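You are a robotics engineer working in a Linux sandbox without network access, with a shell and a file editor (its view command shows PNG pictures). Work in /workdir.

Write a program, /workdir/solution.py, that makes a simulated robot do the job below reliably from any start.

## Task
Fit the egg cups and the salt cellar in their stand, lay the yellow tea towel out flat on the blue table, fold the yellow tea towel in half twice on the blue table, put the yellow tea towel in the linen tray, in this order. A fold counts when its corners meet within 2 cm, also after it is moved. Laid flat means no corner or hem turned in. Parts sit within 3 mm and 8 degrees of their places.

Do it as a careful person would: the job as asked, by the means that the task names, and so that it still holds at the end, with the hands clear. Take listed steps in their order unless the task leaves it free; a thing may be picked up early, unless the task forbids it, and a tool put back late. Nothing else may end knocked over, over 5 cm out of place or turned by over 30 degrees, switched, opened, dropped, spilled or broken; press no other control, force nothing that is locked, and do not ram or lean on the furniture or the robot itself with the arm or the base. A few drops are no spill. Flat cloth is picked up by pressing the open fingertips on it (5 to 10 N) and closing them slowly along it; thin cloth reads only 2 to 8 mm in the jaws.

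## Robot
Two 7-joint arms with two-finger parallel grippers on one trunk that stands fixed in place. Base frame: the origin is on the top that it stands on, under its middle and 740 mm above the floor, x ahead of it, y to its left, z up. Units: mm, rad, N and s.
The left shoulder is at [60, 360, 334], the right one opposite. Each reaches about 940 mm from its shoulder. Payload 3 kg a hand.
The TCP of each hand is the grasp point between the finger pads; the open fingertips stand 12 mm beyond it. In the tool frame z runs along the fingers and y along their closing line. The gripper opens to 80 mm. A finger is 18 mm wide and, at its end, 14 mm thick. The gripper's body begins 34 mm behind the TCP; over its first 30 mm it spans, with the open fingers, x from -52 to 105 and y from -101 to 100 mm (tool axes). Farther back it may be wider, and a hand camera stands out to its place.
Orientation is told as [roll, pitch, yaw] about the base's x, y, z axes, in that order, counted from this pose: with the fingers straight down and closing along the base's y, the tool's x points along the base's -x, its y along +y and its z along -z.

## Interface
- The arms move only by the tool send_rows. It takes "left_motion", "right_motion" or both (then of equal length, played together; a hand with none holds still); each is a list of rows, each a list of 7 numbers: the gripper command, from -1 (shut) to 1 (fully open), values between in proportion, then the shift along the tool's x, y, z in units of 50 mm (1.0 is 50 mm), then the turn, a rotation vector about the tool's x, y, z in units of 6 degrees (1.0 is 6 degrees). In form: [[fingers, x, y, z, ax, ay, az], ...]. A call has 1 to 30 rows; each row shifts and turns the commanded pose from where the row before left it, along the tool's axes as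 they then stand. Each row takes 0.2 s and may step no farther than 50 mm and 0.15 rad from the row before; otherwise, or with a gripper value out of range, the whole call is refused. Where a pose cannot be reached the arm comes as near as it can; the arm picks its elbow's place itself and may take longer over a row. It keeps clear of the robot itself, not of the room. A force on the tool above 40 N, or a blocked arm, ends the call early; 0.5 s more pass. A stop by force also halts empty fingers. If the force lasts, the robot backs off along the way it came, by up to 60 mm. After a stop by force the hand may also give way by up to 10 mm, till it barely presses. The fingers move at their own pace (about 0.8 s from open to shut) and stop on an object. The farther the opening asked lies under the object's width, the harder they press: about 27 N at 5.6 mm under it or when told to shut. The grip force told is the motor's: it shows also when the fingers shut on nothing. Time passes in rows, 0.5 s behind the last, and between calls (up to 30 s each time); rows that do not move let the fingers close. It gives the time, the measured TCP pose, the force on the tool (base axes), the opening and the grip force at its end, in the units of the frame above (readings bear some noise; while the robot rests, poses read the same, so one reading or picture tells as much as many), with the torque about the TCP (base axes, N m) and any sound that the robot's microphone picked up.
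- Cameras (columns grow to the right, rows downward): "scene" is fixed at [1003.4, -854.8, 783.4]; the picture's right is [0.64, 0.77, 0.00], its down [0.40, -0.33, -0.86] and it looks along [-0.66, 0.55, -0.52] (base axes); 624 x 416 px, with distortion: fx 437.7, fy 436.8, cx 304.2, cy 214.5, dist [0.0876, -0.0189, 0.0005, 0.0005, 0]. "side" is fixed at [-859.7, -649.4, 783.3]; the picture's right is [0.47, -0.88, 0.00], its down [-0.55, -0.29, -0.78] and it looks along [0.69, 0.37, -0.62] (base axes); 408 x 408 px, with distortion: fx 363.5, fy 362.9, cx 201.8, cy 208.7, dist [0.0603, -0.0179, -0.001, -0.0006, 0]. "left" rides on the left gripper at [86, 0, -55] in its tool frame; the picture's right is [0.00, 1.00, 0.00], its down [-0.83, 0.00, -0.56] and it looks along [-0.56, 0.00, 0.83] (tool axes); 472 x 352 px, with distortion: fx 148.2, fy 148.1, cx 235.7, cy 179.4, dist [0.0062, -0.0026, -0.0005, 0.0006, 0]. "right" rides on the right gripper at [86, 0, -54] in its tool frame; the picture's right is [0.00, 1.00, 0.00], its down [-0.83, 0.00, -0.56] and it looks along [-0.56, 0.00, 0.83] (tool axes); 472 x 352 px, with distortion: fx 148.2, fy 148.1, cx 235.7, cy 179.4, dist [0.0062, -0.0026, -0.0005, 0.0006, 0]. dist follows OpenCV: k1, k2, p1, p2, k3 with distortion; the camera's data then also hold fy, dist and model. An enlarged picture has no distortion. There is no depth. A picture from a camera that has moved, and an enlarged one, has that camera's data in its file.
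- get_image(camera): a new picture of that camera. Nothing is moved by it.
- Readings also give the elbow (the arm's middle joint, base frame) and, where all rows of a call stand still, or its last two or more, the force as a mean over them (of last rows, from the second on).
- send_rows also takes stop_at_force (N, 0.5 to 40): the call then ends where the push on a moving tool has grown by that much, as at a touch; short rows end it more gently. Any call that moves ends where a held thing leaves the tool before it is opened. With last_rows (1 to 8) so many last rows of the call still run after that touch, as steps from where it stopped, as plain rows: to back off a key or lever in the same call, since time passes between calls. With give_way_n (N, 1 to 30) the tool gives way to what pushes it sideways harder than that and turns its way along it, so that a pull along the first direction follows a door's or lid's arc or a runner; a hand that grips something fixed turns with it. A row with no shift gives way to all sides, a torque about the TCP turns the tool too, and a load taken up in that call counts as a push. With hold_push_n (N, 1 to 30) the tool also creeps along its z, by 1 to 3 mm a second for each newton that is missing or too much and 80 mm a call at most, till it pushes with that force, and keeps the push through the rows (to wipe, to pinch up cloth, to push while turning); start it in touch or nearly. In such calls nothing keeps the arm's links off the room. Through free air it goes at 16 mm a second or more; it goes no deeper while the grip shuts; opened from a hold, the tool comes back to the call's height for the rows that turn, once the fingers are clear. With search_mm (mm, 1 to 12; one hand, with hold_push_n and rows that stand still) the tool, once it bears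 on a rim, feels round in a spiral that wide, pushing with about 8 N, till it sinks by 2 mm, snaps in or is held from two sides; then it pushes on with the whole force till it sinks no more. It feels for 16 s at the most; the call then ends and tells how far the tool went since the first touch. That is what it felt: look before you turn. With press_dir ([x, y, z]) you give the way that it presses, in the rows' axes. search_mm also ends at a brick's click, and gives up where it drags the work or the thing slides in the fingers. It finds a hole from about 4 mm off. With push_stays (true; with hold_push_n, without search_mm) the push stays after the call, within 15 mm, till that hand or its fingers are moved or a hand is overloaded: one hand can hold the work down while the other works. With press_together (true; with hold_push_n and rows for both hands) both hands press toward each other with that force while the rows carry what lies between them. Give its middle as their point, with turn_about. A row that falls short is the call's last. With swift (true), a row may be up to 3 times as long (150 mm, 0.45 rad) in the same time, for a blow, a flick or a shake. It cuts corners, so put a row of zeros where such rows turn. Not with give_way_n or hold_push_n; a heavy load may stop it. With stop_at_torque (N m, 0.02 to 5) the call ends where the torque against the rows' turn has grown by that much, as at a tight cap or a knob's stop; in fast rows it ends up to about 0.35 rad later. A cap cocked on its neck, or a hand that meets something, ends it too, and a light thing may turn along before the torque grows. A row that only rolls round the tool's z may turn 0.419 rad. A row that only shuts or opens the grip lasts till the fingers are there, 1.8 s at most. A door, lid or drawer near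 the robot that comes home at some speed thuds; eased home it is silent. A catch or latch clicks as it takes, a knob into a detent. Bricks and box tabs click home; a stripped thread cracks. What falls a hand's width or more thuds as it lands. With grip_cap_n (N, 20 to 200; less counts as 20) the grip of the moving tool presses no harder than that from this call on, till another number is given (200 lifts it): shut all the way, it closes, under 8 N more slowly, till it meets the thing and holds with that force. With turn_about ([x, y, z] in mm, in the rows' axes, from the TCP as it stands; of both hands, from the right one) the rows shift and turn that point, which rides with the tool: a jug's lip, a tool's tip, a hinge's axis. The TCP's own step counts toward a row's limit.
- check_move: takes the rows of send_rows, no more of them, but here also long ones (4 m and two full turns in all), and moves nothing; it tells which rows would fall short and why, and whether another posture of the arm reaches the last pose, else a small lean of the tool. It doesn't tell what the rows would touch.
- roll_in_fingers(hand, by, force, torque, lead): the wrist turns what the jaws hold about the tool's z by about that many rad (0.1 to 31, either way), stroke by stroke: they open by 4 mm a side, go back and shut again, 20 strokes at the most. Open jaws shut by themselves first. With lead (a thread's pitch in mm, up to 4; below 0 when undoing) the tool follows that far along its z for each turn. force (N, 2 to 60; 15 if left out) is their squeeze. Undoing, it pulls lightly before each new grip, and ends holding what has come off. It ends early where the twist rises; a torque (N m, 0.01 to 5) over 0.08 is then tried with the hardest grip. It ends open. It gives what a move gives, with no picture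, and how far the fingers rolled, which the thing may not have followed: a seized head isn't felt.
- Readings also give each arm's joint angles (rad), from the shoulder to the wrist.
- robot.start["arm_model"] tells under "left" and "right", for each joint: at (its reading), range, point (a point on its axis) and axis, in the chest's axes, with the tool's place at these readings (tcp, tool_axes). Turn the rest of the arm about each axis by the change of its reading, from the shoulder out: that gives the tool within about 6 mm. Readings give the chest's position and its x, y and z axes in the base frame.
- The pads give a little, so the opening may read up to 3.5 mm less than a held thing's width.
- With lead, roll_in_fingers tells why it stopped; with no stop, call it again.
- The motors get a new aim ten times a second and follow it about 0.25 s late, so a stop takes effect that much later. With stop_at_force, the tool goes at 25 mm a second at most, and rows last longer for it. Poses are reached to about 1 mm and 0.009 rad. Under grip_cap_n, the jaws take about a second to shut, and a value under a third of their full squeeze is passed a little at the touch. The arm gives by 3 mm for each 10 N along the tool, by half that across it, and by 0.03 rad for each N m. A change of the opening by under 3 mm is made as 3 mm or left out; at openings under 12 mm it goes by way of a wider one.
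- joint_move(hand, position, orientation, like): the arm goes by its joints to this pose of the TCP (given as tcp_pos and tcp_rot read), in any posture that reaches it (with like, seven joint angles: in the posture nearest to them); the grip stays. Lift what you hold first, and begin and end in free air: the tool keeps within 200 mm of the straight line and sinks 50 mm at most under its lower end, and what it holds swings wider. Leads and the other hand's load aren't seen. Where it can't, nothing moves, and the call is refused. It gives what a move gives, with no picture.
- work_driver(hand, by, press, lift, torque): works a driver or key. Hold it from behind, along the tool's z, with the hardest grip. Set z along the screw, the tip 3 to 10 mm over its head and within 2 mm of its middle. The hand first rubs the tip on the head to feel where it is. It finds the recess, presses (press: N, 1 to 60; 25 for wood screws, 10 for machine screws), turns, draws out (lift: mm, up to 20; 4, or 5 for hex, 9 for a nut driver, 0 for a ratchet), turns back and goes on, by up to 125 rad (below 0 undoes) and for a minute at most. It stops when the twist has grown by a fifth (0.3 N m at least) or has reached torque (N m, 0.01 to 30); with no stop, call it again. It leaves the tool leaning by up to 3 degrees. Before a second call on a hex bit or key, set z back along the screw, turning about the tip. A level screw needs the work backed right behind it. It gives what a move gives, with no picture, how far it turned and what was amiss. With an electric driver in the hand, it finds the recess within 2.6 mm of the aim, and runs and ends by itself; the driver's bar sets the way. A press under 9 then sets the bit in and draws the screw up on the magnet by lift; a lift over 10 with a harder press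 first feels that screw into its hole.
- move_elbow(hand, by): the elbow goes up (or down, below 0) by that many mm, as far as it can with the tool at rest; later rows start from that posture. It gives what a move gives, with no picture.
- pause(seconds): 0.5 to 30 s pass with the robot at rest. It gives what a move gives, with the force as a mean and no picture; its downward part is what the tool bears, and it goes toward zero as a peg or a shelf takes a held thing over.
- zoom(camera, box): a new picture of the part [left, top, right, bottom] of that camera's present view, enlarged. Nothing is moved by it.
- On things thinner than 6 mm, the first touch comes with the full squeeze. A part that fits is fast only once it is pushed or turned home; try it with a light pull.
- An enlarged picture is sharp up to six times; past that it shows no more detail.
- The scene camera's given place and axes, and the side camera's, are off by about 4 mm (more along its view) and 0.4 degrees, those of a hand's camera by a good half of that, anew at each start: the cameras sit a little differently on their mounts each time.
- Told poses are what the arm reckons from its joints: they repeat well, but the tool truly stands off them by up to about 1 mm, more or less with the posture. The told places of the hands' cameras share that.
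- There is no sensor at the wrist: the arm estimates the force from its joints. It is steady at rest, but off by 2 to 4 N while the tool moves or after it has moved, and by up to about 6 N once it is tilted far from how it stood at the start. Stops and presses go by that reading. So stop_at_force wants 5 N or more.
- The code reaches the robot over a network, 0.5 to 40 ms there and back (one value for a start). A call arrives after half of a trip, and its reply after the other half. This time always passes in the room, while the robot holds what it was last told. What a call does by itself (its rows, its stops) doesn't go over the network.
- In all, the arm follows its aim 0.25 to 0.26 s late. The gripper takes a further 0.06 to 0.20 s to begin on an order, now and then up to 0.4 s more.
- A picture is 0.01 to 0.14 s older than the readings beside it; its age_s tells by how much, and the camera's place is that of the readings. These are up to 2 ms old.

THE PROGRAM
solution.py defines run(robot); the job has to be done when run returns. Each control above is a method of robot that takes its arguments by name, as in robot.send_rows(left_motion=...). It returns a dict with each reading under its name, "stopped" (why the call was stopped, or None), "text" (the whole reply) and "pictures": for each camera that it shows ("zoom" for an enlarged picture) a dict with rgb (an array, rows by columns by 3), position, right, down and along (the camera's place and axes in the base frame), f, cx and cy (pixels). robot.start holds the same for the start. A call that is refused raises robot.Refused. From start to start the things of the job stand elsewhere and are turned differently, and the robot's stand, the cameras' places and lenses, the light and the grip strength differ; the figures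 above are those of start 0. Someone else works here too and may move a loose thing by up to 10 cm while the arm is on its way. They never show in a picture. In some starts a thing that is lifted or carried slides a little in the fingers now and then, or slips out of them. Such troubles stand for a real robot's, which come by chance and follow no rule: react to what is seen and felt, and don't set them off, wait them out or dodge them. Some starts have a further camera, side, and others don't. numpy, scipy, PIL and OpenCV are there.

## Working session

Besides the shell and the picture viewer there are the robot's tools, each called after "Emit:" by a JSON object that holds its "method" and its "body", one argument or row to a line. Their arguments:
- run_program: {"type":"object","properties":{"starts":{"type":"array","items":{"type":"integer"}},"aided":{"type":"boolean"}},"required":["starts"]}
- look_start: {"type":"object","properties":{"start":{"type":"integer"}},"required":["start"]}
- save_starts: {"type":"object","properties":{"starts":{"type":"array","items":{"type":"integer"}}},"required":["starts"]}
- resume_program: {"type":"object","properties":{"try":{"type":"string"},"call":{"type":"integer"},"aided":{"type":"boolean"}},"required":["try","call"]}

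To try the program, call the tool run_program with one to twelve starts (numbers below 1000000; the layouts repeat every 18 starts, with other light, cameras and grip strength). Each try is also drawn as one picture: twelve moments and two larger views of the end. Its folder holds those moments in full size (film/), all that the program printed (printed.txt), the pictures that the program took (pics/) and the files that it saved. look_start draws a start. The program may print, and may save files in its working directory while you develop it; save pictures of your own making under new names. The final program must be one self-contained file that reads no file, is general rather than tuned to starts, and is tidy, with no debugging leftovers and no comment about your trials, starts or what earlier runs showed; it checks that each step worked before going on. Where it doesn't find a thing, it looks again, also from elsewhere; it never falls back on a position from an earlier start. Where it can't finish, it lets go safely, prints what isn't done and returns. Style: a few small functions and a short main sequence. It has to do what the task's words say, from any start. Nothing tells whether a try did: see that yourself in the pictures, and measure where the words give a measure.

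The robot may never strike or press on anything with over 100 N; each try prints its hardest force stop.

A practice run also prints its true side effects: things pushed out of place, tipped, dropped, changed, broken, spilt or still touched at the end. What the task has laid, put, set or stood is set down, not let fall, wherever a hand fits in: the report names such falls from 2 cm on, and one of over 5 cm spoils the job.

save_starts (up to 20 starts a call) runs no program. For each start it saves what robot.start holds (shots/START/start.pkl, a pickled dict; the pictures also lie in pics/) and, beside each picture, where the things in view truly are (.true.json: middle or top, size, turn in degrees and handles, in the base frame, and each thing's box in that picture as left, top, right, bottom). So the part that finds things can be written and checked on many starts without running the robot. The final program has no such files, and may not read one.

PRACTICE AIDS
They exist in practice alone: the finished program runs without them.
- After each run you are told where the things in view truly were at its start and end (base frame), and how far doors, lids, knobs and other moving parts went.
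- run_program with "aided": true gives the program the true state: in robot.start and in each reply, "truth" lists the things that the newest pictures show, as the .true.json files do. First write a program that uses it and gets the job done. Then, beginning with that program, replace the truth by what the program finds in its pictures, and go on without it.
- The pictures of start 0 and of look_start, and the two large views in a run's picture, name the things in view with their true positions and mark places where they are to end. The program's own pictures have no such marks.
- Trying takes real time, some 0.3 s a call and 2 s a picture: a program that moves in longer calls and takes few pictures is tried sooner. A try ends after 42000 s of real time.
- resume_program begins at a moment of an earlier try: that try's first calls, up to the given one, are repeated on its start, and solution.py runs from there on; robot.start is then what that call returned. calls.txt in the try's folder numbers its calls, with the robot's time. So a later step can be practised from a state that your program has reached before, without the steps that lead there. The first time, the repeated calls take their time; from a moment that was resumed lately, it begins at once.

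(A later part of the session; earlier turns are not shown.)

```bash
cd /workdir/dev; cat parts/f1_tray.py; cat parts/g_main.py
```

```text
# ---------------------------------------------------------------- moving the tray

TRAY_ASIDE = np.array([180.0, 508.0, 0.0])
TRAY_FLOOR = 5.0


def see_tray(rig, table):
    """Looks down on the tray, from further places if it is not where it was."""
    centre, angle = table.tray
    for spot in (centre, (150.0, 380.0), (150.0, 150.0)):
        if hover(rig, table, "left", np.maximum(spot, (120, 0)), 350, -np.pi / 2):
            view = look(rig, "left", square(table.at(spot), 260, 15))
            found = TRAY.fit([view], table.at(centre), angle + table.angle)
            if found[2] < 0.6:
                found = TRAY.find([view], lambda grid, _: length(table.of(grid) - centre) < 170)
            if found[2] > 0.4:
                table.tray = table.of(found[0]), wrap(found[1] - table.angle, angle, np.pi)
                return view
    raise Trouble("the tray is not to be seen")


def rim_poses(table, places):
    """The left hand's poses on the rim of a long side while the tray goes through places: x, y and turn."""
    options = []
    for turn, pitch, along in itertools.product((0.0, np.pi), (0.0, 0.15, -0.2, -0.4), (0.0, 40.0, 80.0)):
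        points = table.at([place[:2] + turned((along, -113.0), place[2]) for place in places])
        yaws = places[:, 2] + table.angle + turn
        middles = bearing("left", points) - 0.785
        yaws = yaws + 2 * np.pi * np.round((middles - yaws).mean() / (2 * np.pi))
        poses = np.array([pitched(point, 29.0, yaw, pitch) for point, yaw in zip(points, yaws)])
        crowding = 45 - gap(hand_balls(poses[:, :3], axes_of(poses)), np.vstack([MAST_BALLS, foot_balls("left")]))
        cost = strain("left", poses) + np.maximum(0, crowding) + 200 * np.maximum(0, abs(yaws - middles) - 2.4)
        options.append((cost.max() + 20 * abs(pitch) + along / 10, poses))
    return min(options, key=lambda option: option[0])[1]


def slide_tray(rig, table, *places):
    """Takes the tray by its rim and slides it through places, as often as it takes to get it to the last one."""
    hand = "left"
    rest(rig, table, "right")
    for _ in range(5):
        see_tray(rig, table)
        miss = np.r_[table.tray] - places[-1]
        if length(miss[:2]) < 15 and abs(miss[2]) < 0.08:
            return
        places = places if length(miss[:2]) > 60 else places[-1:]
        corners = np.array([np.r_[table.tray], *places])
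        way = np.vstack([np.linspace(a, b, 4, endpoint=False) for a, b in zip(corners, corners[1:])] + [corners[-1]])
        poses = rim_poses(table, way)
        joints, costs = present_space(rig, table, hand).best_postures(shifted(poses[0], dz=100)[None, None])
        if not np.isfinite(costs[0]) or not travel(rig, table, hand, joints[0]):
            break
        poses[:, 3] += wrap(poses[0, 3], rig.aim[hand][3]) - poses[0, 3]
        rig.opening[hand] = 32.0
        rig.go({hand: [shifted(poses[0], dz=23)]}, step=18.0)
        if not rig.move({hand: [poses[0]]}, stop_at_force=10.0):
            rig.grip([hand], 0.0)
            if rig.holds(hand):
                rig.move({hand: list(poses[1:])}, step=16.0)
                table.tray = (way[k := length(poses - rig.aim[hand]).argmin(), :2], way[k, 2])
            rig.aim[hand] = rig.measured(hand)
            rig.grip([hand], 20.0)
        rig.rise([hand], 130, step=26.0)
    raise Trouble("the tray cannot be brought to its place")


# ---------------------------------------------------------------- the job

ROUNDS = 8


def find_towel(rig, table, attempt):
    """The towel on the blue table, fetched there if need be, and the way in which to look for a corner of it."""
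    try:
        patch = survey(rig, table)
        if patch.area > 12000:
            folded = min(patch.misfit(TWICE_FOLDED), patch.misfit(ONCE_FOLDED)) < 30
            return patch, (1.0, 1.0) if folded else heading(2.4 * attempt - 1.6)
    except Trouble:
        pass
    rest(rig, table, "left")
    fetch_towel(rig, table)
    return survey(rig, table), (1.0, 0.25)


def drop_towel(rig, table):
    """Puts down what the hands hold of the towel, in the middle of the table, and lifts them."""
    held = [h for h in HANDS if rig.holds(h)]
    for h in set(HANDS) - set(held):
        with contextlib.suppress(Trouble):
            rig.grip([h], 40.0)
            rig.rise([h], max(0.0, 160 - rig.aim[h][2]), 24.0)
            if held:
                rest(rig, table, h)
    if held:
        with contextlib.suppress(Trouble):
            lift(rig, table, held, 300)
            for x, z in ((200.0, 330), (90.0, 120)):
                pair = table.pair(np.array([x, MIDDLE]), min(hold(rig, table)[1], 300) if len(held) > 1 else 0, z)
                rig.go({h: [pair[h]] for h in held}, 36.0)
        with contextlib.suppress(Trouble):
            let_go(rig, table, held)
        rig.grip(held, 40.0)


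def put_towel_away(rig, table):
    """Lays the towel out, folds it twice and puts it in the tray; if anything goes wrong, it begins again."""
    for attempt in range(ROUNDS):
        try:
            if attempt:
                empty_tray(rig, table)
            slide_tray(rig, table, TRAY_ASIDE)
            patch = fold_once(rig, table, flatten(rig, table, *find_towel(rig, table, attempt)))
            fold_again(rig, table, patch)
            load_tray(rig, table)
            return check_tray(rig, table)
        except Trouble as trouble:
            print("Beginning again with the towel, because", trouble)
            drop_towel(rig, table)
    raise Trouble("the towel is not folded and in the tray")


def run(robot):
    rig = Rig(robot)
    table = find_table(rig)
    try:
        fill_stand(rig, table)
        see_tray(rig, table)
        home = np.r_[table.tray]
        try:
            put_towel_away(rig, table)
        finally:
            slide_tray(rig, table, (160.0, 280.0, home[2]), home)
        check_tray(rig, table)
    except Trouble as trouble:
        print("The job is not done:", trouble)
        drop_towel(rig, table)
```

```bash
cd /workdir/dev; cat parts/f2_towel.py
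```

```text
# ---------------------------------------------------------------- seeing the towel

TOWEL = np.array([351.0, 511.0])
FRONT, MIDDLE = TABLE_HALF[0], 100.0
EDGE_BLUR = 4.5
# Whether the towel is taken by its far corners, and whether it is then laid inward; the two together turn it over.
RELAYS = 2 * [(True, False), (False, True)] + [(True, True)] + 2 * [(True, False), (False, True)]


class Patch:
    """The points of the table's frame that the towel covers. Corners go: near left, far left, far right, near right."""

    def __init__(self, grid, mask, colour):
        self.points = grid[mask]
        self.area = mask.sum() * (grid[1, 0, 0] - grid[0, 0, 0]) ** 2
        if self.area < 1500:
            raise Trouble("the towel is not to be seen")
        rim = mask & ~ndimage.binary_erosion(mask)
        kernel = disc(int(36 / (grid[1, 0, 0] - grid[0, 0, 0]))).astype(np.float32)
        cover = cv2.filter2D(mask.astype(np.float32), -1, kernel / kernel.sum(), borderType=cv2.BORDER_CONSTANT)
        self.edge, self.angles = grid[rim], 2 * np.pi * cover[rim]
        self.tips = np.array([self.farthest(way) for way in QUARTERS])
        self.turn = angle_of(across(self.tips[2:].sum(0) - self.tips[:2].sum(0)))
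        self.corners = np.array([self.corner(tip, way) for tip, way in zip(self.tips, QUARTERS)])
        self.near, self.far = self.corners[[0, 3]].mean(0), self.corners[[1, 2]].mean(0)
        slope = np.dot(np.dstack(np.gradient(ndimage.gaussian_filter(colour[..., 1], 1)))[mask], [1, 1j])
        self.weave = slope ** 4 / np.maximum(abs(slope), 1e-6) ** 2

    def farthest(self, way, sharpness=0.0, foot=None):
        """The end that lies farthest along a way, with a gain for being pointed; given an arm's foot, within its reach."""
        beyond = 0.0 if foot is None else np.maximum(0, abs(length(self.edge - foot) - 470) - 280)
        return self.edge[np.argmax(self.edge @ unit(way) - sharpness * self.angles - 3 * beyond)]

    def corner(self, tip, way):
        """Where the two edges beside a tip would meet."""
        local = turned(self.edge - tip, -self.turn) * way
        beside = (local > -20) & (abs(local[:, ::-1] + 55) < 30)
        return tip + turned(way * (local * beside).sum(0) / np.maximum(beside.sum(0), 1), self.turn)

    def inward(self, tip):
        return unit(self.points[length(self.points - tip) < 50].mean(0) - tip)

    def brink(self, point, inward):
        """Where the line along which a way leads in through a point crosses the edge."""
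        beside = self.edge[abs((self.edge - point) @ across(inward)) < 10] - point
        return point + inward * np.percentile((beside @ inward)[beside @ inward < 40], 50)

    def checks(self, point):
        """The way that the checks run round a point, as a complex number of four times that angle."""
        return np.exp(1j * np.angle(self.weave[length(self.points - point) < 42].sum()))

    def misfit(self, size):
        """How far the corners lie from those of such a rectangle."""
        corners, ideal = self.corners - self.corners.mean(0), QUARTERS * size / 2
        turn = np.arctan2((across(ideal) * corners).sum(), (ideal * corners).sum())
        return length(turned(ideal, turn) - corners).max()

    def is_flat(self):
        sides = length(self.corners - np.roll(self.corners, 1, axis=0))
        whole = length(self.tips - self.corners).max() < 9.5 and (sides > np.tile(TOWEL[::-1], 2) - 12).all()
        return whole and self.area > 0.95 * TOWEL.prod() and self.misfit(TOWEL) < 9 and self.tips[:, 0].max() < FRONT - 4


def towel_in(views, table):
    grid = lattice((-160, -330), (FRONT - 1, 560), 2.0)
    colour, seen = top_view(views, lifted(table.at(grid), 3.0))
    free = seen & (inside(grid, *table.tray, TRAY_HALF) < -5) & (inside(table.at(grid), *table.stand, STAND.half) < -8)
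    yellow = (free & (colour[..., 1] > 0.6) & (colour[..., 2] > 0.25)).astype(np.uint8)
    cloth = (free & (colour[..., 1] > 0.25)).astype(np.uint8) & cv2.dilate(yellow, disc(14))
    return Patch(grid, main_part(cv2.morphologyEx(cloth, cv2.MORPH_OPEN, disc(1)), yellow), colour)


def front_edge(view, table):
    """A point of the table's front edge, from where a view shows it bare; or None."""
    grid = lattice((FRONT - 26, -260), (FRONT + 26, 460), 1.0)[:, ::6]
    colour, seen = view.sample(lifted(table.at(grid)))
    grid, warmth = grid[:, seen.all(0)], colour[:, seen.all(0), 1]
    inner, outer = warmth[:6].mean(0), warmth[-6:].mean(0)
    bare = (inner < inner.min(initial=0.1) + 0.15) & (outer > inner + 0.35)
    if bare.sum() > 6:
        widths = np.clip((outer - warmth)[:, bare] / (outer - inner)[bare], 0, 1).sum(0)
        return np.median(grid[0, bare] + np.outer(widths - EDGE_BLUR, (1, 0)), axis=0)
    return None


def towel_on_table(rig, table, hands=HANDS):
    """The towel, as those hands see it from where they are."""
    views = []
    for h in hands:
        y = table.of(rig.aim[h])[1]
        field = [(x, y + SIDE[h] * dy) for x in (-110, 400) for dy in (-215 if len(hands) > 1 else -290, 150)]
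        views.append(look(rig, h, lifted(table.at(field))))
        views[-1].position[:2] -= turned(rig.camera_error[h], rig.aim[h][3])
    points = [point for point in (front_edge(view, table) for view in views) if point is not None]
    if len(points) == 2 and points[0][1] - points[1][1] > 300:
        table.set_front(*points)
    return towel_in(views, table)


def check_cameras(rig, table):
    """Finds how far off the hands' cameras see the towel under them, from two looks with a quarter turn between."""
    first = dict(rig.aim)
    windows = {h: lifted(lattice(p[:2] - 60, p[:2] + 60, 1.0), 3.0) for h, p in first.items()}

    def checks():
        return {h: look(rig, h, w[::20, ::20].reshape(-1, 3)).sample(w)[0][..., 1].copy() for h, w in windows.items()}

    before = checks()
    rig.go({h: [table.pose(h, table.of(p), p[2], p[3] - table.angle + np.pi / 2)] for h, p in first.items()})
    for h, after in checks().items():
        match = cv2.matchTemplate(after, before[h][14:-14, 14:-14], cv2.TM_CCOEFF_NORMED)
        weights = np.maximum(0, match - match.max() + 0.02)
        shift = turned(np.array(ndimage.center_of_mass(weights)) - 14, -first[h][3])
        if match.max() > 0.7:
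            rig.camera_error[h] = -(shift + across(shift)) / 2
    rig.go({h: [p] for h, p in first.items()})


def survey(rig, table, hands=HANDS, middle=MIDDLE):
    """Looks down on the towel from over its two ends."""
    lift(rig, table, hands, 130)
    goals = {h: table.pose(h, (190, middle + 215 * SIDE[h]), 300, -SIDE[h] * np.pi / 2) for h in hands}
    for h in hands:
        if length(rig.aim[h][:2] - goals[h][:2]) > 450 or length(rig.aim[h][4:]) > 0.3:
            hover(rig, table, h, table.of(goals[h]), 300, -SIDE[h] * np.pi / 2)
    rig.go({h: [goal] for h, goal in goals.items()})
    rig.raise_elbows(hands)
    for h in hands:
        straighten(rig, table, h)
    return towel_on_table(rig, table, hands)


def towel_in_heap(rig, table):
    """The towel as the right hand sees it beside the table."""
    grid = lattice((-400, -1300), (420, -450), 3.0)
    colour, seen = look(rig, "right").sample(lifted(table.at(grid), 6.0))
    colour = colour - np.median(colour[seen], axis=0) * [0, 1, 1]
    yellow = (seen & (colour[..., 1] > 0.05) & (colour[..., 2] > 0.2)).astype(np.uint8)
    yellow = cv2.morphologyEx(yellow, cv2.MORPH_OPEN, disc(1))
    return Patch(grid, main_part(cv2.morphologyEx(yellow, cv2.MORPH_CLOSE, disc(6)), yellow), colour)


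# ---------------------------------------------------------------- handling the towel

def pinch(rig, table, spots, opening, layers=1, roll=0.0, sweep=0.0, wary=False, rise=39.0):
    """Presses the open fingertips on the cloth, closes them slowly and lifts it a little. Tells which hands missed.

    Each hand has a spot: its point, and the way along which it closes. With roll, the finger that this way
    points from is the lower one; with sweep, the other one does that much more of the closing. Fingers that have
    shut while rubbing on the table often hold feebly, and are shut anew just above it.
    """
    poses, above, drift = {}, {}, {}
    for h, (point, way) in spots.items():
        yaw = wrap(angle_of(way) + np.pi / 2, rig.aim[h][3] - table.angle, np.pi)
        poses[h], above[h] = table.pose(h, point, 15, yaw), [table.pose(h, point, 100, yaw)]
        poses[h][2] = tip_drop(poses[h]) + 3.0 + 1.2 * layers
        poses[h][4:] += roll * way @ table.axes
        drift[h] = lifted(sweep / 2 * way @ table.axes)
        rig.opening[h] = opening
    rig.go(above)
    rig.raise_elbows(poses)
    if wary:
        rig.move({h: [p] for h, p in poses.items()}, stop_at_force=10.0)
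    else:
        rig.go({h: [shifted(p, dz=25)] for h, p in poses.items()}, step=20.0)
        rig.move({h: [p] for h, p in poses.items()}, step=6.0)
    for depth in (2.3, 1.2, 0.6):
        rig.press(poses, depth)
        if not rig.jaws({h: [*np.linspace(rig.opening[h], min(rig.opening[h], 12), 7)[1:], 0, 0] for h in poses}, drift):
            break
    rig.opening.update(dict.fromkeys(poses, 0.0))
    rig.rise(poses, 3)
    for _ in range(2):
        slack = [h for h in poses if rig.width(h) > 1.2 and not rig.holds(h, 12.0)]
        if slack:
            rig.jaws({h: [rig.width(h) + 4.5] for h in slack})
            rig.grip(slack, 0.0)
    rig.rise(poses, rise)
    return [h for h in poses if not rig.holds(h, 2.8)]


def pinch_tip(rig, table, hand, patch, tip, depth, wish):
    """Takes a pointed end of the towel by one of its two hems, with the hand's heading as near to a wish as may be."""
    inward, angle = patch.inward(tip), patch.angles[length(patch.edge - tip).argmin()]
    point = np.minimum(tip + depth * inward, (FRONT - 12, table.tray[0][1] - TRAY_HALF[1] - 48))
    yaws = [angle_of(inward) + side * angle / 2 + back for side in (-1, 1) for back in (0, np.pi)]
    yaw = min(yaws, key=lambda y: strain(hand, table.pose(hand, point, 15, y)) + abs(wrap(y - wish)))
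    way = across(heading(yaw)) * np.sign(across(heading(yaw)) @ inward)
    rig.opening[hand] = 50.0
    rig.go({hand: [table.pose(hand, point, 130, yaw)]})
    return not pinch(rig, table, {hand: (point, way)}, 50.0, roll=0.025)


def take_tip(rig, table, hand, way, middle, patch=None, toward=None):
    """Takes the end of the towel that lies farthest along a way, a little deeper after each miss."""
    for depth in (24.0, 28.0, 33.0, 39.0):
        patch = patch or survey(rig, table, [hand], middle)
        tip = patch.farthest(way, 22.0, table.of(SHOULDER[hand]))
        if pinch_tip(rig, table, hand, patch, tip, depth, -SIDE[hand] * np.pi / 2 if toward is None else angle_of(toward - tip)):
            return
        let_go(rig, table, [hand])
        patch = None
    raise Trouble("a corner of the towel cannot be picked up")


def hold(rig, table):
    """The middle, the span and the turn of the line between the hands."""
    left, right = table.of(rig.aim["left"]), table.of(rig.aim["right"])
    return (left + right) / 2, length(left - right), wrap(angle_of(left - right) - np.pi / 2)


def check_hold(rig, hands=HANDS):
    if not all(rig.holds(h) for h in hands):
        raise Trouble("the towel slipped out of the fingers")


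def stretch(rig, table, most):
    """Draws the hands apart till the towel is taut. Tells their span."""
    centre, span, turn = hold(rig, table)
    z = rig.aim["left"][2]
    rig.move({h: [p] for h, p in table.pair(centre, span + 10, z, turn).items()}, step=3.0)
    rig.move({h: [p] for h, p in table.pair(centre, most, z, turn).items()}, step=10.0, stop_at_force=6.0)
    check_hold(rig)
    return hold(rig, table)[1]


def lay(rig, table, span, profile, y=MIDDLE, step=32.0):
    """Takes the hands, side by side, through a list of x and z."""
    follow(rig, [table.pair(np.array([x, y]), span, z) for x, z in profile], step)
    check_hold(rig)


def let_go(rig, table, hands=HANDS, opening=40.0, away=(0.0, 0.0)):
    """Lowers the hands that hold the towel, opens them, draws them away and lifts them."""
    held = [h for h in hands if rig.holds(h) and rig.aim[h][2] > 46]
    if held:
        rig.go({h: [np.r_[p[:3], rig.aim[h][3], p[4:]]] for h in held
                for p in [table.pose(h, table.of(rig.aim[h]), 45, rig.aim[h][3] - table.angle)]}, step=30.0)
    rig.grip(hands, opening)
    if any(away):
        rig.shift(hands, *np.array(away) @ table.axes, 15, step=24.0)
    lift(rig, table, hands, 130)


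# ---------------------------------------------------------------- laying the towel out

def fetch_towel(rig, table):
    """Takes the towel from its heap, by the end that is nearest to the blue table, and draws it onto that."""
    hand = "right"
    foot = table.of(SHOULDER[hand])
    for attempt in range(6):
        spot = np.array([20.0 - 60 * (attempt % 3), -830.0])
        if not hover(rig, table, hand, spot, 330, angle_of(spot - foot)):
            continue
        heap = towel_in_heap(rig, table)
        from_middle = heap.edge - heap.points.mean(0)
        awkward = np.maximum(0, abs(length(heap.edge - foot) - 450) - 220)
        tip = heap.edge[np.argmax(length(from_middle) + 0.6 * from_middle @ unit((1.0, 1.0)) - 3 * awkward)]
        inward = heap.inward(tip)
        point = tip + (24 + 8 * attempt) * inward
        radial = angle_of(point - foot)
        yaw = radial + np.clip(wrap(angle_of(inward) - radial, 0, np.pi), -0.6, 0.6)
        rig.go({hand: [table.pose(hand, point, 170, yaw)]})
        if not pinch(rig, table, {hand: (point, across(heading(yaw)))}, 56.0, layers=2, wary=True) and carry_over(rig, table):
            return let_go(rig, table, [hand], 80.0, (-45.0, 0.0))
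        rig.grip([hand], 56.0)
        lift(rig, table, [hand], 200)
    raise Trouble("the towel cannot be picked up")


def carry_over(rig, table):
    """Lifts the towel clear of everything, and draws it over the front edge. Tells whether it came off its heap."""
    hand = "right"
    out, radius = heading(bearing(hand, rig.aim[hand])), length(rig.aim[hand][:2] - SHOULDER[hand][:2])
    lift(rig, table, [hand], 200)
    rig.go({hand: [pose(SHOULDER[hand][:2] + out * r, z, rig.aim[hand][3], out * lean)
                   for r, z, lean in ((max(340, radius - 60), 480, 0.1), (400, 740, 0.5))]})
    if not rig.holds(hand):
        return False
    rig.raise_elbows([hand])
    swing(rig, hand, table.pose(hand, (FRONT + 45, -70), 700, 1.2, True), 440, 750)
    rig.go({hand: [table.pose(hand, xy, z, 1.2, z > 100) for xy, z in
                   (((FRONT + 55, 120), 450), ((FRONT + 50, 150), 330), ((60, 50), 300), ((25, 40), 130))]}, step=42.0)
    check_hold(rig, [hand])
    return True


def lay_flaps(rig, table, span):
    """Lays the towel down as it hangs between two ends, drawing it in over the front edge to spread its flaps."""
    lay(rig, table, span - 12, [(FRONT + 45, 370), (FRONT + 45, 175), (FRONT - 15, 150), (120, 75), (65, 60)], MIDDLE - 10)
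    rig.raise_elbows()


def find_tail(rig, table):
    """The end of the towel that trails from the left hand, or None if it hangs too short for the right one."""
    with contextlib.suppress(Trouble):
        tail = survey(rig, table, ["right"], 235.0)
        if tail.points[:, 1].min() < 215:
            return tail
    return None


def hold_corners(rig, table, patch, way):
    """Gets opposite corners into the hands and tells their span: the hanging towel's lowest point is a corner."""
    for attempt in range(5):
        if patch.farthest(way, 22.0)[1] < -20:
            rest(rig, table, "right")
        else:
            rig.go({"right": [table.pose("right", (230, -260), 330, np.pi / 2, True)]})
        take_tip(rig, table, "left", way, 0.0, patch)
        lift(rig, table, ["left"], 150)
        rig.go({"left": [table.pose("left", xy, z, -1.0, True) for xy, z in (((200, 60), 480), ((230, -40), 670))]})
        rig.raise_elbows(["left"])
        rig.go({"left": [table.pose("left", xy, z, -1.0, True) for xy, z in (((235, -50), 610), ((130, 350), 340))]}, 40.0)
        check_hold(rig, ["left"])
        tail = find_tail(rig, table)
        if tail is None:
            rest(rig, table, "right")
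            rig.go({"left": [table.pose("left", xy, z, -1.0, True) for xy, z in (((200, -40), 340), ((200, 230), 110))]}, 40.0)
            let_go(rig, table, ["left"])
            patch, way = survey(rig, table), (0.25, -1.0)
            continue
        take_tip(rig, table, "right", (0.25, -1.0), 235.0, tail)
        lift(rig, table, ["right"], 120)
        follow(rig, [table.pair(np.array([190.0, MIDDLE]), 320, 370)])
        rig.raise_elbows()
        span = stretch(rig, table, 580)
        if span > 550:
            return span
        lay_flaps(rig, table, span)
        let_go(rig, table)
        patch, way = survey(rig, table), (1.0, 0.3 - 0.6 * (attempt % 2))
    raise Trouble("two corners of the towel cannot be got")


def hold_long_edge(rig, table, span):
    """Lays the towel down as it hangs from its diagonal, and takes the upper of its two flaps by the long edge."""
    lay_flaps(rig, table, span)
    patch = towel_in(fixed_views(rig, square(table.at((220, MIDDLE)), 230, 0)), table)
    ways = {h: (0.9, 0.45 * SIDE[h]) for h in HANDS}
    tips = {h: patch.farthest(ways[h], 22.0) for h in HANDS}
    overlap = patch.checks((tips["left"] + tips["right"]) / 2 - [130, 0])
    hand = min(HANDS, key=lambda h: abs(patch.checks(tips[h] - [48, -14 * SIDE[h]]) - overlap))
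    let_go(rig, table, [hand])
    take_tip(rig, table, hand, ways[hand], MIDDLE, toward=table.of(rig.aim[OTHER[hand]]))
    check_hold(rig)


def lay_out(rig, table, inward):
    """Lets the towel hang from the long edge between the hands, and lays it down by drawing it along."""
    lift(rig, table, HANDS, 90)
    follow(rig, [table.pair(np.array([200.0, MIDDLE]), min(hold(rig, table)[1], 430), 390)])
    rig.raise_elbows()
    span = stretch(rig, table, 496) - 14
    if span < 405:
        raise Trouble("the hands do not hold the long edge of the towel")
    if inward:
        lay(rig, table, span, [(FRONT + 50, 390), (FRONT + 50, 190), (FRONT - 15, 165), (85, 60), (40, 30), (25, 22)])
    else:
        lay(rig, table, span, [(0, 390), (-20, 355), (30, 318), (292, 50), (320, 22)])
    rig.grip(HANDS, 30.0)
    rig.rise(HANDS, 30)


def pinch_corners(rig, table, patch, far):
    """Takes the two near or the two far corners. A hand that misses looks again and tries a little farther in."""
    ends = dict(zip(HANDS, (1, 2) if far else (0, 3)))
    along = unit(patch.tips[ends["right"]] - patch.tips[ends["left"]])
    inward, hands = across(along) * (-1 if far else 1), HANDS
    for deeper in (0, 5, 12):
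        spots = {h: (patch.tips[ends[h]] + SIDE[h] * along * (14 + deeper) + inward * (21 + deeper), inward) for h in hands}
        rig.go({h: [table.pose(h, spots[h][0], 130, angle_of(along * SIDE[h]))] for h in hands})
        hands = pinch(rig, table, spots, 50.0 + deeper, roll=0.025)
        if not hands:
            return True
        let_go(rig, table, hands)
        patch = survey(rig, table, hands)
    let_go(rig, table)
    return False


def press_corners(rig, table, patch):
    """Strokes down the corners that curl up, from within. Tells whether there were any."""
    curled = length(patch.tips - patch.corners) > 5
    for ends in ((1, 2), (0, 3)):
        paths = {h: [table.pose(h, patch.corners[k] + turned(unit(QUARTERS[k]), patch.turn) * out, 15, -SIDE[h] * np.pi / 2)
                     for out in (-52, -18, -6)] for h, k in zip(HANDS, ends) if curled[k]}
        for h, path in paths.items():
            rig.opening[h] = 0.0
            for p, z in zip(path, (11, 9, 3.5)):
                p[2] = tip_drop(p) + z
        if paths:
            rig.go({h: [table.pose(h, table.of(path[0]), 100, -SIDE[h] * np.pi / 2)] for h, path in paths.items()})
            rig.go({h: path[:1] for h, path in paths.items()}, step=22.0)
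            rig.move({h: path[1:] for h, path in paths.items()}, step=7.0)
            rig.press(paths, 1.2)
            rig.rise(paths, 35)
            rig.opening.update(dict.fromkeys(paths, 40.0))
            lift(rig, table, paths, 130)
    return curled.any()


def flatten(rig, table, patch, way):
    """Lays the towel out flat, however it lies on the table. The edge that trails comes out best, so they take turns."""
    if patch.area < 0.85 * TOWEL.prod() or patch.misfit(TOWEL) > 45:
        hold_long_edge(rig, table, hold_corners(rig, table, patch, way))
        lay_out(rig, table, True)
    patch = survey(rig, table)
    if patch.area > 0.8 * TOWEL.prod():
        check_cameras(rig, table)
        patch = towel_on_table(rig, table)
    for far, inward in RELAYS:
        if patch.is_flat() or patch.area < 0.8 * TOWEL.prod():
            break
        if pinch_corners(rig, table, patch, far):
            lay_out(rig, table, inward)
        patch = survey(rig, table)
        if not patch.is_flat() and patch.misfit(TOWEL) < 14 and press_corners(rig, table, patch):
            patch = survey(rig, table)
    if not patch.is_flat():
        raise Trouble("the towel does not lie flat")
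    return patch


# ---------------------------------------------------------------- folding the towel and putting it away

# What shows on the table of the folded towel, whose open edge stands over the table's.
ONCE_FOLDED, TWICE_FOLDED = np.array([226.0, 357.0]), np.array([212.0, 182.0])
TRAY_BEHIND = np.array([8.0, 95.0, np.pi / 2])


def pinch_middle(rig, table, patch):
    """Takes the flat towel by the line that halves it, with the left hand near and the right one far."""
    way, hands = unit(patch.far - patch.near), HANDS
    ends = {"left": patch.brink(patch.near, way), "right": patch.brink(patch.far, -way)}
    follow(rig, [table.pair((patch.near + patch.far) / 2, TOWEL[0] - 28, 200, turn) for turn in (0.4, 0.8, 1.2, 1.57)])
    for inset in (14, 18, 22):
        hands = pinch(rig, table, {h: (ends[h] + SIDE[h] * inset * way, across(way)) for h in hands}, 58.0)
        if not hands:
            return
        let_go(rig, table, hands, 58.0)
    raise Trouble("the towel cannot be picked up by its middle")


def hang_over_edge(rig, pair, centre, turn, z, y):
    """Takes the towel, hanging, out beyond the front edge, and turns it to face that. pair gives the hands' poses."""
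    rig.raise_elbows()
    out = np.array([FRONT + 55, y])
    follow(rig, [pair(centre + (out - centre) * k * k, z, turn * (1 - k)) for k in np.linspace(0, 1, 7)[1:]], 40.0)
    rig.raise_elbows()
    check_hold(rig)


def fold_once(rig, table, patch):
    """Lets the towel hang from its middle, and draws it in over the front edge till just its open edge stands over."""
    pinch_middle(rig, table, patch)
    (centre, span, turn), y = hold(rig, table), max(table.of(holes_of(table.stand, CUP))[:, 1].max() + 292, -10.0)

    def pair(xy, z, turn):
        return table.pair(xy, span + 2, z, turn)

    follow(rig, [pair(centre, z, turn) for z in (128, 300)])
    hang_over_edge(rig, pair, centre, turn, 300, y)
    lay(rig, table, span + 2, [(FRONT + 55, 135), (FRONT - 10, 110), (235, 55), (183, 30), (163, 22)], y, 28.0)
    rig.grip(HANDS, 24.0)
    rig.shift(HANDS, *-36 * table.axes[0], 14, step=10.0)
    patch = survey(rig, table, middle=y + 10)
    if patch.misfit(ONCE_FOLDED) > 10 or length(patch.corners[:2] - patch.corners[:1:-1]).max() > 366:
        raise Trouble("the first fold is not true")
    return patch


def edge_pose(table, x, y, z, opening):
    """A pose of the right hand from beyond the front edge, with the tip of its lower finger at that point."""
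    xy = table.at((FRONT + x, y))
    p = pose(xy, z, wrist_yaw("right", xy, np.pi / 2 + table.angle), -0.8 * table.axes[0])
    return shifted(p, *axes_of(p) @ [0.0, opening / 2, -12.0])


def grip_edge(rig, table, y):
    """Takes all the layers of the edge that stands over, by their faces."""
    hand = "right"
    joints, costs = present_space(rig, table, hand).best_postures(edge_pose(table, 30, y, 90, 80)[None, None])
    if not np.isfinite(costs[0]) or not travel(rig, table, hand, joints[0]):
        raise Trouble("the right arm cannot get to the table's edge")
    rig.opening[hand] = 80.0
    rig.go({hand: [edge_pose(table, 62, y, 15, 80)]})
    rig.go({hand: [edge_pose(table, x, y, -38, 80) for x in (50, 10)]}, step=15.0)
    rig.go({hand: [edge_pose(table, x, y, z, 80) for x, z in ((8, 3), (0, 8))]}, step=6.0)
    rig.jaws({hand: [70, 60, 50, 40, 30, 20, 12]}, {hand: axes_of(rig.aim[hand])[:, 1] / 2})
    rig.grip([hand], 0.0)


def take_right_edge(rig, table, patch, layers, inset):
    """Takes the folded towel by its right edge. The left hand scoops up the corner at which the fold ties its layers."""
    for deeper in (0, 4, -2, 8):
        rest(rig, table, "right")
        far, near = patch.corners[2:]
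        along = unit(far - near)
        point = patch.brink(near + 22 * along, across(along)) + (9 + deeper) * across(along)
        rig.go({"left": [table.pose("left", point, 200, 0.0)]})
        if not pinch(rig, table, {"left": (point, across(along))}, 42.0, layers, roll=0.09, sweep=-1.0, rise=17.0):
            grip_edge(rig, table, far[1] + inset)
            break
        let_go(rig, table, ["left"], 24.0)
        patch = survey(rig, table, middle=patch.near[1])
    check_hold(rig)
    return patch


def fold_again(rig, table, patch):
    """Carries the right edge of the doubled towel over onto its left one; the right hand turns over with it."""
    near_left, far_left, _, near_right = take_right_edge(rig, table, patch, 2, 18.0).corners
    first = dict(rig.aim)
    ends = {"left": lifted(near_left + (table.of(first["left"]) - near_right) * [1, -1], 22.0),
            "right": (table.of(first["right"])[0] + near_left[0] - near_right[0] + 3, far_left[1] - 13, 20.0)}
    shares = np.linspace(0, 1, 13)[1:]
    arch = 150 * (1 - abs(2 * shares - 1) ** 1.4) ** (1 / 1.4)
    paths = {}
    for h, lean in (("left", (0.0, 0.0)), ("right", (-0.65, 0.2))):
        last = pose(table.at(ends[h][:2]), ends[h][2], first[h][3], np.array(lean) @ table.axes)
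        paths[h] = first[h] + shares[:, None] * (last - first[h])
        paths[h][:, 2] += arch * (0.92 if h == "left" else 1.0)
    paths["right"][:, 3] -= np.interp(shares, (0, 0.2, 0.7, 1), (0, 1.1, 1.7, 2.7))
    rig.go(paths, 24.0)
    check_hold(rig)
    rig.jaws({"left": [24.0], "right": [16.0]})
    away = np.r_[45 * table.axes[0], 15.0, 0.0, 0.25 * table.axes[0]]
    rig.go({"right": [rig.aim["right"] + away], "left": [shifted(rig.aim["left"], dz=30)]}, 14.0)
    rest(rig, table, "left")
    return twice_folded(rig, table)


def twice_folded(rig, table):
    patch = survey(rig, table)
    if patch.misfit(TWICE_FOLDED) > 13:
        raise Trouble("the second fold is not true")
    return patch


def load_tray(rig, table):
    """Brings the tray up behind the folded towel, lets that hang from its fold and draws it in over the rim."""
    slide_tray(rig, table, (135.0, 430.0, 0.1), (128.0, 425.0, 1.4), (45.0, 408.0, 1.4), (12.0, 260.0, 1.5), TRAY_BEHIND)
    take_right_edge(rig, table, twice_folded(rig, table), 3, 22.0)
    (centre, span, turn), (middle, angle) = hold(rig, table), table.tray

    def pair(xy, z, turn):
        way = heading(np.pi / 2 + turn)
        lean = np.interp(z, (35, 90, 225), (0.22, 0.32, 0.5)) * (way + 0.9 * across(way))
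        return {"left": table.pose("left", xy + way * (span - 5) / 2, z, turn - np.pi / 2, True, -0.2 * way),
                "right": table.pose("right", xy - way * (span - 5) / 2, z, turn, True, lean)}

    follow(rig, [pair(centre + (-20, 70), 225, turn)], 30.0)
    hang_over_edge(rig, pair, centre + (-20, 70), turn, 225, middle[1] + 13)
    follow(rig, [pair((x, middle[1] + 13), z, 0.0) for x, z in ((FRONT + 55, 93), (FRONT - 10, 75), (270, 55), (190, 60))], 28.0)
    follow(rig, [pair(middle + turned((13.0, inward), angle), z, angle - np.pi / 2)
                 for inward, z in ((-145, 75), (-80, 85), (20, 70), (55, 48), (66, 34))], 20.0)
    check_hold(rig)
    rig.jaws({"left": [30.0], "right": [64.0]})
    rig.rise(HANDS, 100)


def towel_in_tray(rig, table):
    """The points in and round the tray where the towel's yellow shows."""
    rest(rig, table, "right")
    view = see_tray(rig, table)
    grid = table.tray[0] + turned(lattice(-TRAY_HALF - 60, TRAY_HALF + 60, 2.0), table.tray[1])
    colour, seen = top_view([view], lifted(table.at(grid), 14.0))
    yellow = cv2.morphologyEx((seen & (colour[..., 1] > 0.6) & (colour[..., 2] > 0.5)).astype(np.uint8), cv2.MORPH_OPEN, disc(2))
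    return grid[yellow > 0]


def check_tray(rig, table):
    depths = inside(towel_in_tray(rig, table), *table.tray, TRAY_HALF)
    if (depths > 0).sum() < 1500 or (depths < 4).sum() > 60:
        raise Trouble("the towel does not lie within the tray")


def empty_tray(rig, table):
    """Draws the towel out of the tray, if it is there, and leaves it on the table."""
    for _ in range(3):
        points = towel_in_tray(rig, table)
        points = points[inside(points, *table.tray, TRAY_HALF) > 35]
        if len(points) < 100:
            return
        point = nearest(points, points.mean(0))
        rig.go({"left": [table.pose("left", point, 170, -np.pi / 2)]})
        if not pinch(rig, table, {"left": (point, np.array([1.0, 0.0]))}, 50.0, layers=6, wary=True):
            rig.go({"left": [table.pose("left", xy, z, -np.pi / 2, True) for xy, z in ((point, 480), ((290, -60), 480), ((290, -60), 130))]})
        let_go(rig, table, ["left"])
```

```bash
cd /workdir/dev; cat parts/a_motion.py; cat parts/e1_reach.py
```

```text
import contextlib
import dataclasses
import itertools

import cv2
import numpy as np
from scipy import ndimage, optimize
from scipy.spatial.transform import Rotation

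HANDS = ("left", "right")
OTHER = {"left": "right", "right": "left"}
SHOULDER = {"left": np.array([60.0, 360.0, 334.0]), "right": np.array([60.0, -360.0, 334.0])}
SIDE = {"left": 1.0, "right": -1.0}
DOWN = np.diag([-1.0, 1.0, -1.0])
UP = np.array([0.0, 0.0, 1.0])
QUARTERS = np.array([(-1, 1), (1, 1), (1, -1), (-1, -1)], float)
RANDOM = np.random.default_rng(0)


class Trouble(Exception):
    """A step did not work."""


# ---------------------------------------------------------------- geometry

def unit(v):
    v = np.asarray(v, float)
    return v / np.maximum(np.linalg.norm(v, axis=-1, keepdims=True), 1e-9)


def length(v):
    return np.linalg.norm(v, axis=-1)


def heading(angle):
    return np.stack([np.cos(angle), np.sin(angle)], -1)


def angle_of(v):
    return np.arctan2(v[..., 1], v[..., 0])


def across(v):
    """The vector turned a quarter turn to the left."""
    return np.stack([-v[..., 1], v[..., 0]], -1)


def lifted(xy, z=0.0):
    xy = np.asarray(xy, float)
    return np.concatenate([xy, np.broadcast_to(np.asarray(z, float)[..., None], xy[..., :1].shape)], -1)


def turned(v, angle):
    return np.asarray(v, float) @ np.array([heading(angle), across(heading(angle))])


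def lattice(low, high, step):
    return np.dstack(np.meshgrid(*[np.arange(a, b, step) for a, b in zip(low, high)], indexing="ij"))


def wrap(angle, near=0.0, period=2 * np.pi):
    return (angle - near + period / 2) % period + near - period / 2


def pose(xy, z, yaw, lean=(0.0, 0.0)):
    """A hand's pose: the TCP, the heading of its camera, and the way its fingers lean (rad)."""
    return np.array([xy[0], xy[1], z, yaw, lean[0], lean[1]], float)


def shifted(p, dx=0.0, dy=0.0, dz=0.0):
    return p + np.array([dx, dy, dz, 0.0, 0.0, 0.0])


def axes_of(p):
    """The tool's axes, as columns, of one pose or of several."""
    _, _, _, yaw, lean_x, lean_y = np.reshape(p, (-1, 6)).T
    turn = Rotation.from_rotvec(np.c_[lean_y, -lean_x, 0 * yaw]) * Rotation.from_rotvec(yaw[:, None] * UP)
    return (turn.as_matrix() @ DOWN).reshape(*np.shape(p)[:-1], 3, 3)


def bearing(hand, xy):
    """The direction of a point as seen from an arm's foot."""
    return wrap(angle_of(np.asarray(xy)[..., :2] - SHOULDER[hand][:2]), -0.7)


def wrist_yaw(hand, xy, yaw):
    """The yaw, give or take whole turns, that lies within the wrist's range at that point."""
    return wrap(yaw, bearing(hand, xy) - 0.785 * SIDE[hand])


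# ---------------------------------------------------------------- the robot

class Rig:
    """The robot, with the poses and openings that its hands were last told."""

    def __init__(self, robot):
        self.robot = robot
        self.state = robot.start
        self.aim = {h: self.measured(h, bearing(h, self.state[h + "_tcp_pos"]) - 0.785 * SIDE[h]) for h in HANDS}
        self.opening = {h: min(self.width(h), 80.0) if self.width(h) > 15 else 0.0 for h in HANDS}
        self.camera_error = {h: np.zeros(2) for h in HANDS}

    def call(self, name, **arguments):
        try:
            reply = getattr(self.robot, name)(**arguments)
        except self.robot.Refused as refusal:
            raise Trouble(f"{name} was refused: {refusal}") from refusal
        if "left_tcp_pos" in reply:
            self.state = reply
        return reply

    def measured(self, hand, near=None):
        axes = Rotation.from_euler("xyz", self.state[hand + "_tcp_rot"]).as_matrix() @ DOWN
        lean = unit(axes[:2, 2]) * np.arctan2(length(axes[:2, 2]), -axes[2, 2])
        twist = axes_of(pose((0, 0), 0, 0, lean)).T @ axes
        yaw = wrap(np.arctan2(twist[0, 1], twist[0, 0]), self.aim[hand][3] if near is None else near)
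        return np.array([*self.state[hand + "_tcp_pos"], yaw, *lean])

    def width(self, hand):
        return self.state[hand + "_width"]

    def force(self, hand):
        return np.array(self.state[hand + "_wrist_force"])

    def holds(self, hand, force=1.0):
        return self.opening[hand] == 0 and self.width(hand) > 1.2 and self.state[hand + "_grip_force"] > force

    def track(self, paths, step, turn=0.14):
        """The poses, one for each row, by which the hands go through their paths in step with each other."""
        track = {h: [self.aim[h]] for h in paths}
        for goals in zip(*paths.values()):
            legs = {h: g - track[h][-1] for h, g in zip(paths, goals)}
            count = max(max(length(d[:3]) / step, length(d[3:]) / turn) for d in legs.values())
            shares = np.linspace(0, 1, max(1, int(np.ceil(count - 1e-6))) + 1)[1:, None]
            for h, d in legs.items():
                track[h] += list(track[h][-1] + shares * d)
        return {h: np.array(poses[1:]) for h, poses in track.items()}

    def rows(self, track):
        rows = {}
        for h, poses in track.items():
            poses = np.vstack([self.aim[h], poses])
            axes = axes_of(poses)
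            back = axes[:-1].transpose(0, 2, 1)
            shifts = (back @ np.diff(poses[:, :3], axis=0)[..., None])[..., 0] / 50
            turns = Rotation.from_matrix(back @ axes[1:]).as_rotvec() / np.radians(6)
            rows[h + "_motion"] = np.c_[np.full(len(shifts), self.opening[h] / 40 - 1), shifts, turns].tolist()
        return rows

    def misses(self, track):
        """How far the hands are from each row of a track."""
        return np.max([length(poses[:, :3] - self.state[h + "_tcp_pos"]) for h, poses in track.items()], axis=0)

    def move(self, paths, step=48.0, **options):
        """Takes each hand through its list of poses. Tells why it stopped early, else None."""
        track = self.track(paths, step)
        for first in range(0, len(self.misses(track)), 30):
            part = {h: poses[first:first + 30] for h, poses in track.items()}
            reply = self.call("send_rows", **self.rows(part), **options)
            allowed = 2.5 if any("short" in key or "reach" in key for key in reply) else 9.0
            why = reply["stopped"] or ("a row fell short" if self.misses(part)[-1] > allowed else None)
            for h, poses in part.items():
                self.aim[h] = self.measured(h, (self.aim[h][3] + poses[-1, 3]) / 2) if why else poses[-1]
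            if why:
                return why
        return None

    def go(self, paths, step=48.0):
        """Like move, but sees to it that the hands arrive."""
        track = self.track(paths, step)
        for _ in range(5):
            why = self.move(track, step)
            if why and "short" not in why and "left the tool" not in why:
                raise Trouble(why)
            misses = self.misses(track)
            if misses[-1] < 4:
                return
            self.aim.update({h: self.measured(h) for h in track})
            track = {h: poses[min(misses.argmin() + 1, len(poses) - 1):] for h, poses in track.items()}
        raise Trouble("a hand cannot get to its place")

    def shift(self, hands, dx=0.0, dy=0.0, dz=0.0, step=48.0):
        self.go({h: [shifted(self.aim[h], dx, dy, dz)] for h in hands}, step)

    def rise(self, hands, dz, step=14.0):
        """Lifts hands off what they pressed on; that may take more than one try."""
        goals = {h: [shifted(self.aim[h], dz=dz)] for h in hands}
        if self.move(goals, step) and self.move(goals, step):
            self.go(goals, step)

    def press(self, hands, depth=2.3):
        """Lowers hands in small steps, till the arms give by that much; each millimetre is about 2 N."""
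        def given(h):
            return self.measured(h)[2] - self.aim[h][2]

        wanted = {h: depth + np.clip(given(h), -1.0, 0.8) for h in hands}
        most = {h: self.force(h)[2] + 2.4 * depth for h in hands}
        for _ in range(12):
            steps = {h: np.clip(wanted[h] - given(h), 0, 1.5) * (self.force(h)[2] < most[h]) for h in hands}
            if max(steps.values()) < 0.4 or self.move({h: [shifted(self.aim[h], dz=-d)] for h, d in steps.items()}, 0.4):
                return

    def raise_elbows(self, hands=HANDS):
        """Brings back up the elbows that have swung out to a side."""
        for h in hands:
            elbow = (self.state[h + "_elbow"] - SHOULDER[h])[:2]
            if abs(across(heading(bearing(h, self.aim[h]))) @ elbow) > 35:
                self.call("move_elbow", hand=h, by=200)

    def jaws(self, openings, drift=None):
        """Takes the fingers through lists of openings; the hands drift by so much for each millimetre of these."""
        rows = {h: [] for h in openings}
        for h, widths in openings.items():
            for width in widths:
                shift = drift[h] * (width - self.opening[h]) if drift else np.zeros(3)
                rows[h].append([float(width) / 40 - 1, *(shift @ axes_of(self.aim[h]) / 50).tolist(), 0, 0, 0])
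                self.opening[h], self.aim[h] = float(width), shifted(self.aim[h], *shift)
        why = self.call("send_rows", **{h + "_motion": r for h, r in rows.items()})["stopped"]
        if why:
            self.aim.update({h: self.measured(h) for h in rows})
            self.opening.update({h: min(self.width(h), 80.0) for h in rows if self.state[h + "_grip_force"] < 2})
        return why

    def can(self, paths):
        try:
            return "short" not in self.call("check_move", **self.rows(self.track(paths, 400.0, 1.2)))["text"]
        except Trouble:
            return False

    def grip(self, hands, opening):
        return self.jaws({h: [opening] for h in hands})


# ---------------------------------------------------------------- finding ways for an arm

YAWS = np.radians(np.arange(0, 360, 15.0))
RESTS = {"left": ((130.0, 380.0), 400.0, -np.pi / 2), "right": ((-30.0, -850.0), 460.0, -2.0)}


def joints_of(rig, hand):
    return np.array(rig.state[hand + "_joint angles"])


def awkwardness(joints):
    """A cost for postures that are twisted or near the ends of the joints' ranges."""
    room = np.minimum(joints - JOINT_LOW, JOINT_HIGH - joints)
    return 4 * abs(joints[..., 2]) + 2 * abs(joints[..., 4]) + 300 * (np.maximum(0, 0.3 - room) ** 2).sum(-1)


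class Space:
    """The room that one arm has, with the other one in a given posture and with things on the table."""

    def __init__(self, table, hand, other_joints, things=()):
        self.table, self.hand = table, hand
        self.feet = np.vstack([foot_balls(h) for h in HANDS] + [(*SHOULDER[h][:2], 60.0, 98.0) for h in HANDS])
        other = arm_balls(OTHER[hand], other_joints) + [0, 0, 0, 26]
        self.fixed = np.vstack([table.obstacles, other, *things])

    def clearance(self, joints, floor=0.0):
        """How near the arm comes, in these postures, to anything; the walls behind the table included."""
        balls = arm_balls(self.hand, joints)
        walls = ((TABLE_HALF + [110, 45] - self.table.of(balls) * [-1, 1]).min(-1) - balls[..., 3]).min(-1)
        top = (balls[..., :-4, 2] - balls[..., :-4, 3]).min(-1) - floor
        return np.min([gap(balls[..., 2:, :], self.fixed), gap(balls[..., 9:, :], self.feet), walls, top,
                       gap(balls[..., 11:, :], balls[..., :4, :])], axis=0)

    def best_postures(self, ways, margin=24.0):
        """For each list of poses: the best posture for the first, from which the others can follow, and its cost."""
        last_joint = np.linspace(JOINT_LOW[6] + 0.1, JOINT_HIGH[6] - 0.1, max(56, 1500 // len(ways)))
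        joints = postures(self.hand, ways, last_joint).swapaxes(1, 2)
        able = ((joints > JOINT_LOW + 0.05) & (joints < JOINT_HIGH - 0.05)).all((2, 3)) & (abs(joints[..., 2]) < 1.2).all(2)
        costs = np.full(able.shape, np.inf)
        crowding = 58 * np.maximum(0, 1 - self.clearance(joints[able]) / margin) ** 2
        costs[able] = (awkwardness(joints[able]) + crowding).max(-1)
        return joints[np.arange(len(ways)), costs.argmin(-1), 0], costs.min(-1)

    def over(self, xy, z, yaw):
        """A posture with the hand pointing down over a point of the table's frame, and its cost."""
        joints, costs = self.best_postures(np.array([[pose(self.table.at(xy), z, y)] for y in YAWS]))
        best = np.argmin(costs + 8 * abs(wrap(YAWS - yaw - self.table.angle)))
        return joints[best], costs[best]

    def way(self, start, goal, attempt=0):
        """Postures that lead from one to another with the hand high, pointing down and clear of everything; or None."""
        ends = np.array([start, goal])
        (places, tools, _), rooms = links(self.hand, ends), self.clearance(ends, 45.0)
        tilt = max(-0.5, tools[:, 2, 2].max() + 0.06)

        def free(first, second, count=14):
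            joints = np.linspace(first, second, count)
            tcp, axes, _ = links(self.hand, joints)
            wanted = np.minimum(22, (rooms - 4 + length(tcp[..., None, :] - places) / 8).min(-1))
            high = tcp[..., 2] > np.minimum(155, (places[:, 2] - 6 + length(tcp[..., None, :] - places) / 12).min(-1))
            return ((self.clearance(joints, 45.0) > wanted) & (axes[..., 2, 2] < tilt) & high).all(0)

        if not attempt and free(start, goal, 30):
            return [goal]
        for spread in (0.4, 0.7, 1.0):
            vias = start + (goal - start) * RANDOM.uniform(-0.1, 1.1, (1200, 1))
            vias += RANDOM.normal(size=vias.shape) * [1, 1, 0.7, 1, 0.7, 1, 1] * RANDOM.uniform(0.2, 1, (1200, 1)) * spread
            vias = np.clip(vias, JOINT_LOW + 0.1, JOINT_HIGH - 0.1)
            vias = vias[free(vias, vias, 1)][:250]
            pairs = itertools.product(vias[free(start, vias)][:60], vias[free(vias, goal)][:60])
            for first, second in sorted(pairs, key=lambda w: length(np.diff([start, *w, goal], axis=0)).sum())[:300]:
                if free(first, second, 20) and free(start, first, 30) and free(second, goal, 30):
                    return [first, second, goal][int(np.array_equal(first, second)):]
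        return None


def present_space(rig, table, hand):
    return Space(table, hand, joints_of(rig, OTHER[hand]))


def step_to(rig, hand, joints, splits=2):
    """Takes an arm to a posture by its joints, in several legs if need be. Tells whether it got there."""
    tcp, axes, _ = links(hand, joints)
    angles = Rotation.from_matrix(axes @ DOWN).as_euler("xyz")
    try:
        reply = rig.call("joint_move", hand=hand, position=tcp.tolist(), orientation=angles.tolist(), like=joints.tolist())
    except Trouble:
        halfway = (joints_of(rig, hand) + joints) / 2
        return splits > 0 and step_to(rig, hand, halfway, splits - 1) and step_to(rig, hand, joints, splits - 1)
    rig.aim[hand] = rig.measured(hand, bearing(hand, tcp) - 0.785 * SIDE[hand])
    return length(rig.aim[hand][:3] - tcp) < 10


def travel(rig, table, hand, goal):
    """Takes an arm to a posture. Tells whether there was a way."""
    for attempt in range(4):
        way = present_space(rig, table, hand).way(joints_of(rig, hand), goal, attempt)
        if way and all(step_to(rig, hand, joints) for joints in way):
            return True
    return False


def hover(rig, table, hand, xy, z, yaw):
    """Takes a hand, pointing down, over a point of the table's frame. Tells whether there was room for it."""
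    joints, cost = present_space(rig, table, hand).over(xy, z, yaw)
    return cost < 20 and travel(rig, table, hand, joints)


def straighten(rig, table, hand):
    """Brings an arm whose elbow has wandered back into its best posture."""
    if abs(joints_of(rig, hand)[2]) > 0.3:
        joints, costs = present_space(rig, table, hand).best_postures(rig.aim[hand][None, None])
        if costs[0] < 60:
            travel(rig, table, hand, joints[0])


def rest_posture(table, hand):
    return Space(table, hand, np.zeros(7)).over(*RESTS[hand])[0]


def rest(rig, table, hand):
    """Takes an arm out of the other's way."""
    goal = rest_posture(table, hand)
    if rig.aim[hand][2] < 90:
        rig.move({hand: [shifted(rig.aim[hand], dz=110 - rig.aim[hand][2])]}, step=24.0)
    for _ in range(3):
        if length(joints_of(rig, hand) - goal) < 0.2 or travel(rig, table, hand, goal):
            return
        rig.move({hand: [shifted(rig.aim[hand], *(-40 * axes_of(rig.aim[hand])[:, 2]))]})
    raise Trouble(f"the {hand} arm finds no way to its rest")


def pitched(xy, z, yaw, pitch):
    return pose(xy, z, yaw, pitch * heading(yaw))
```

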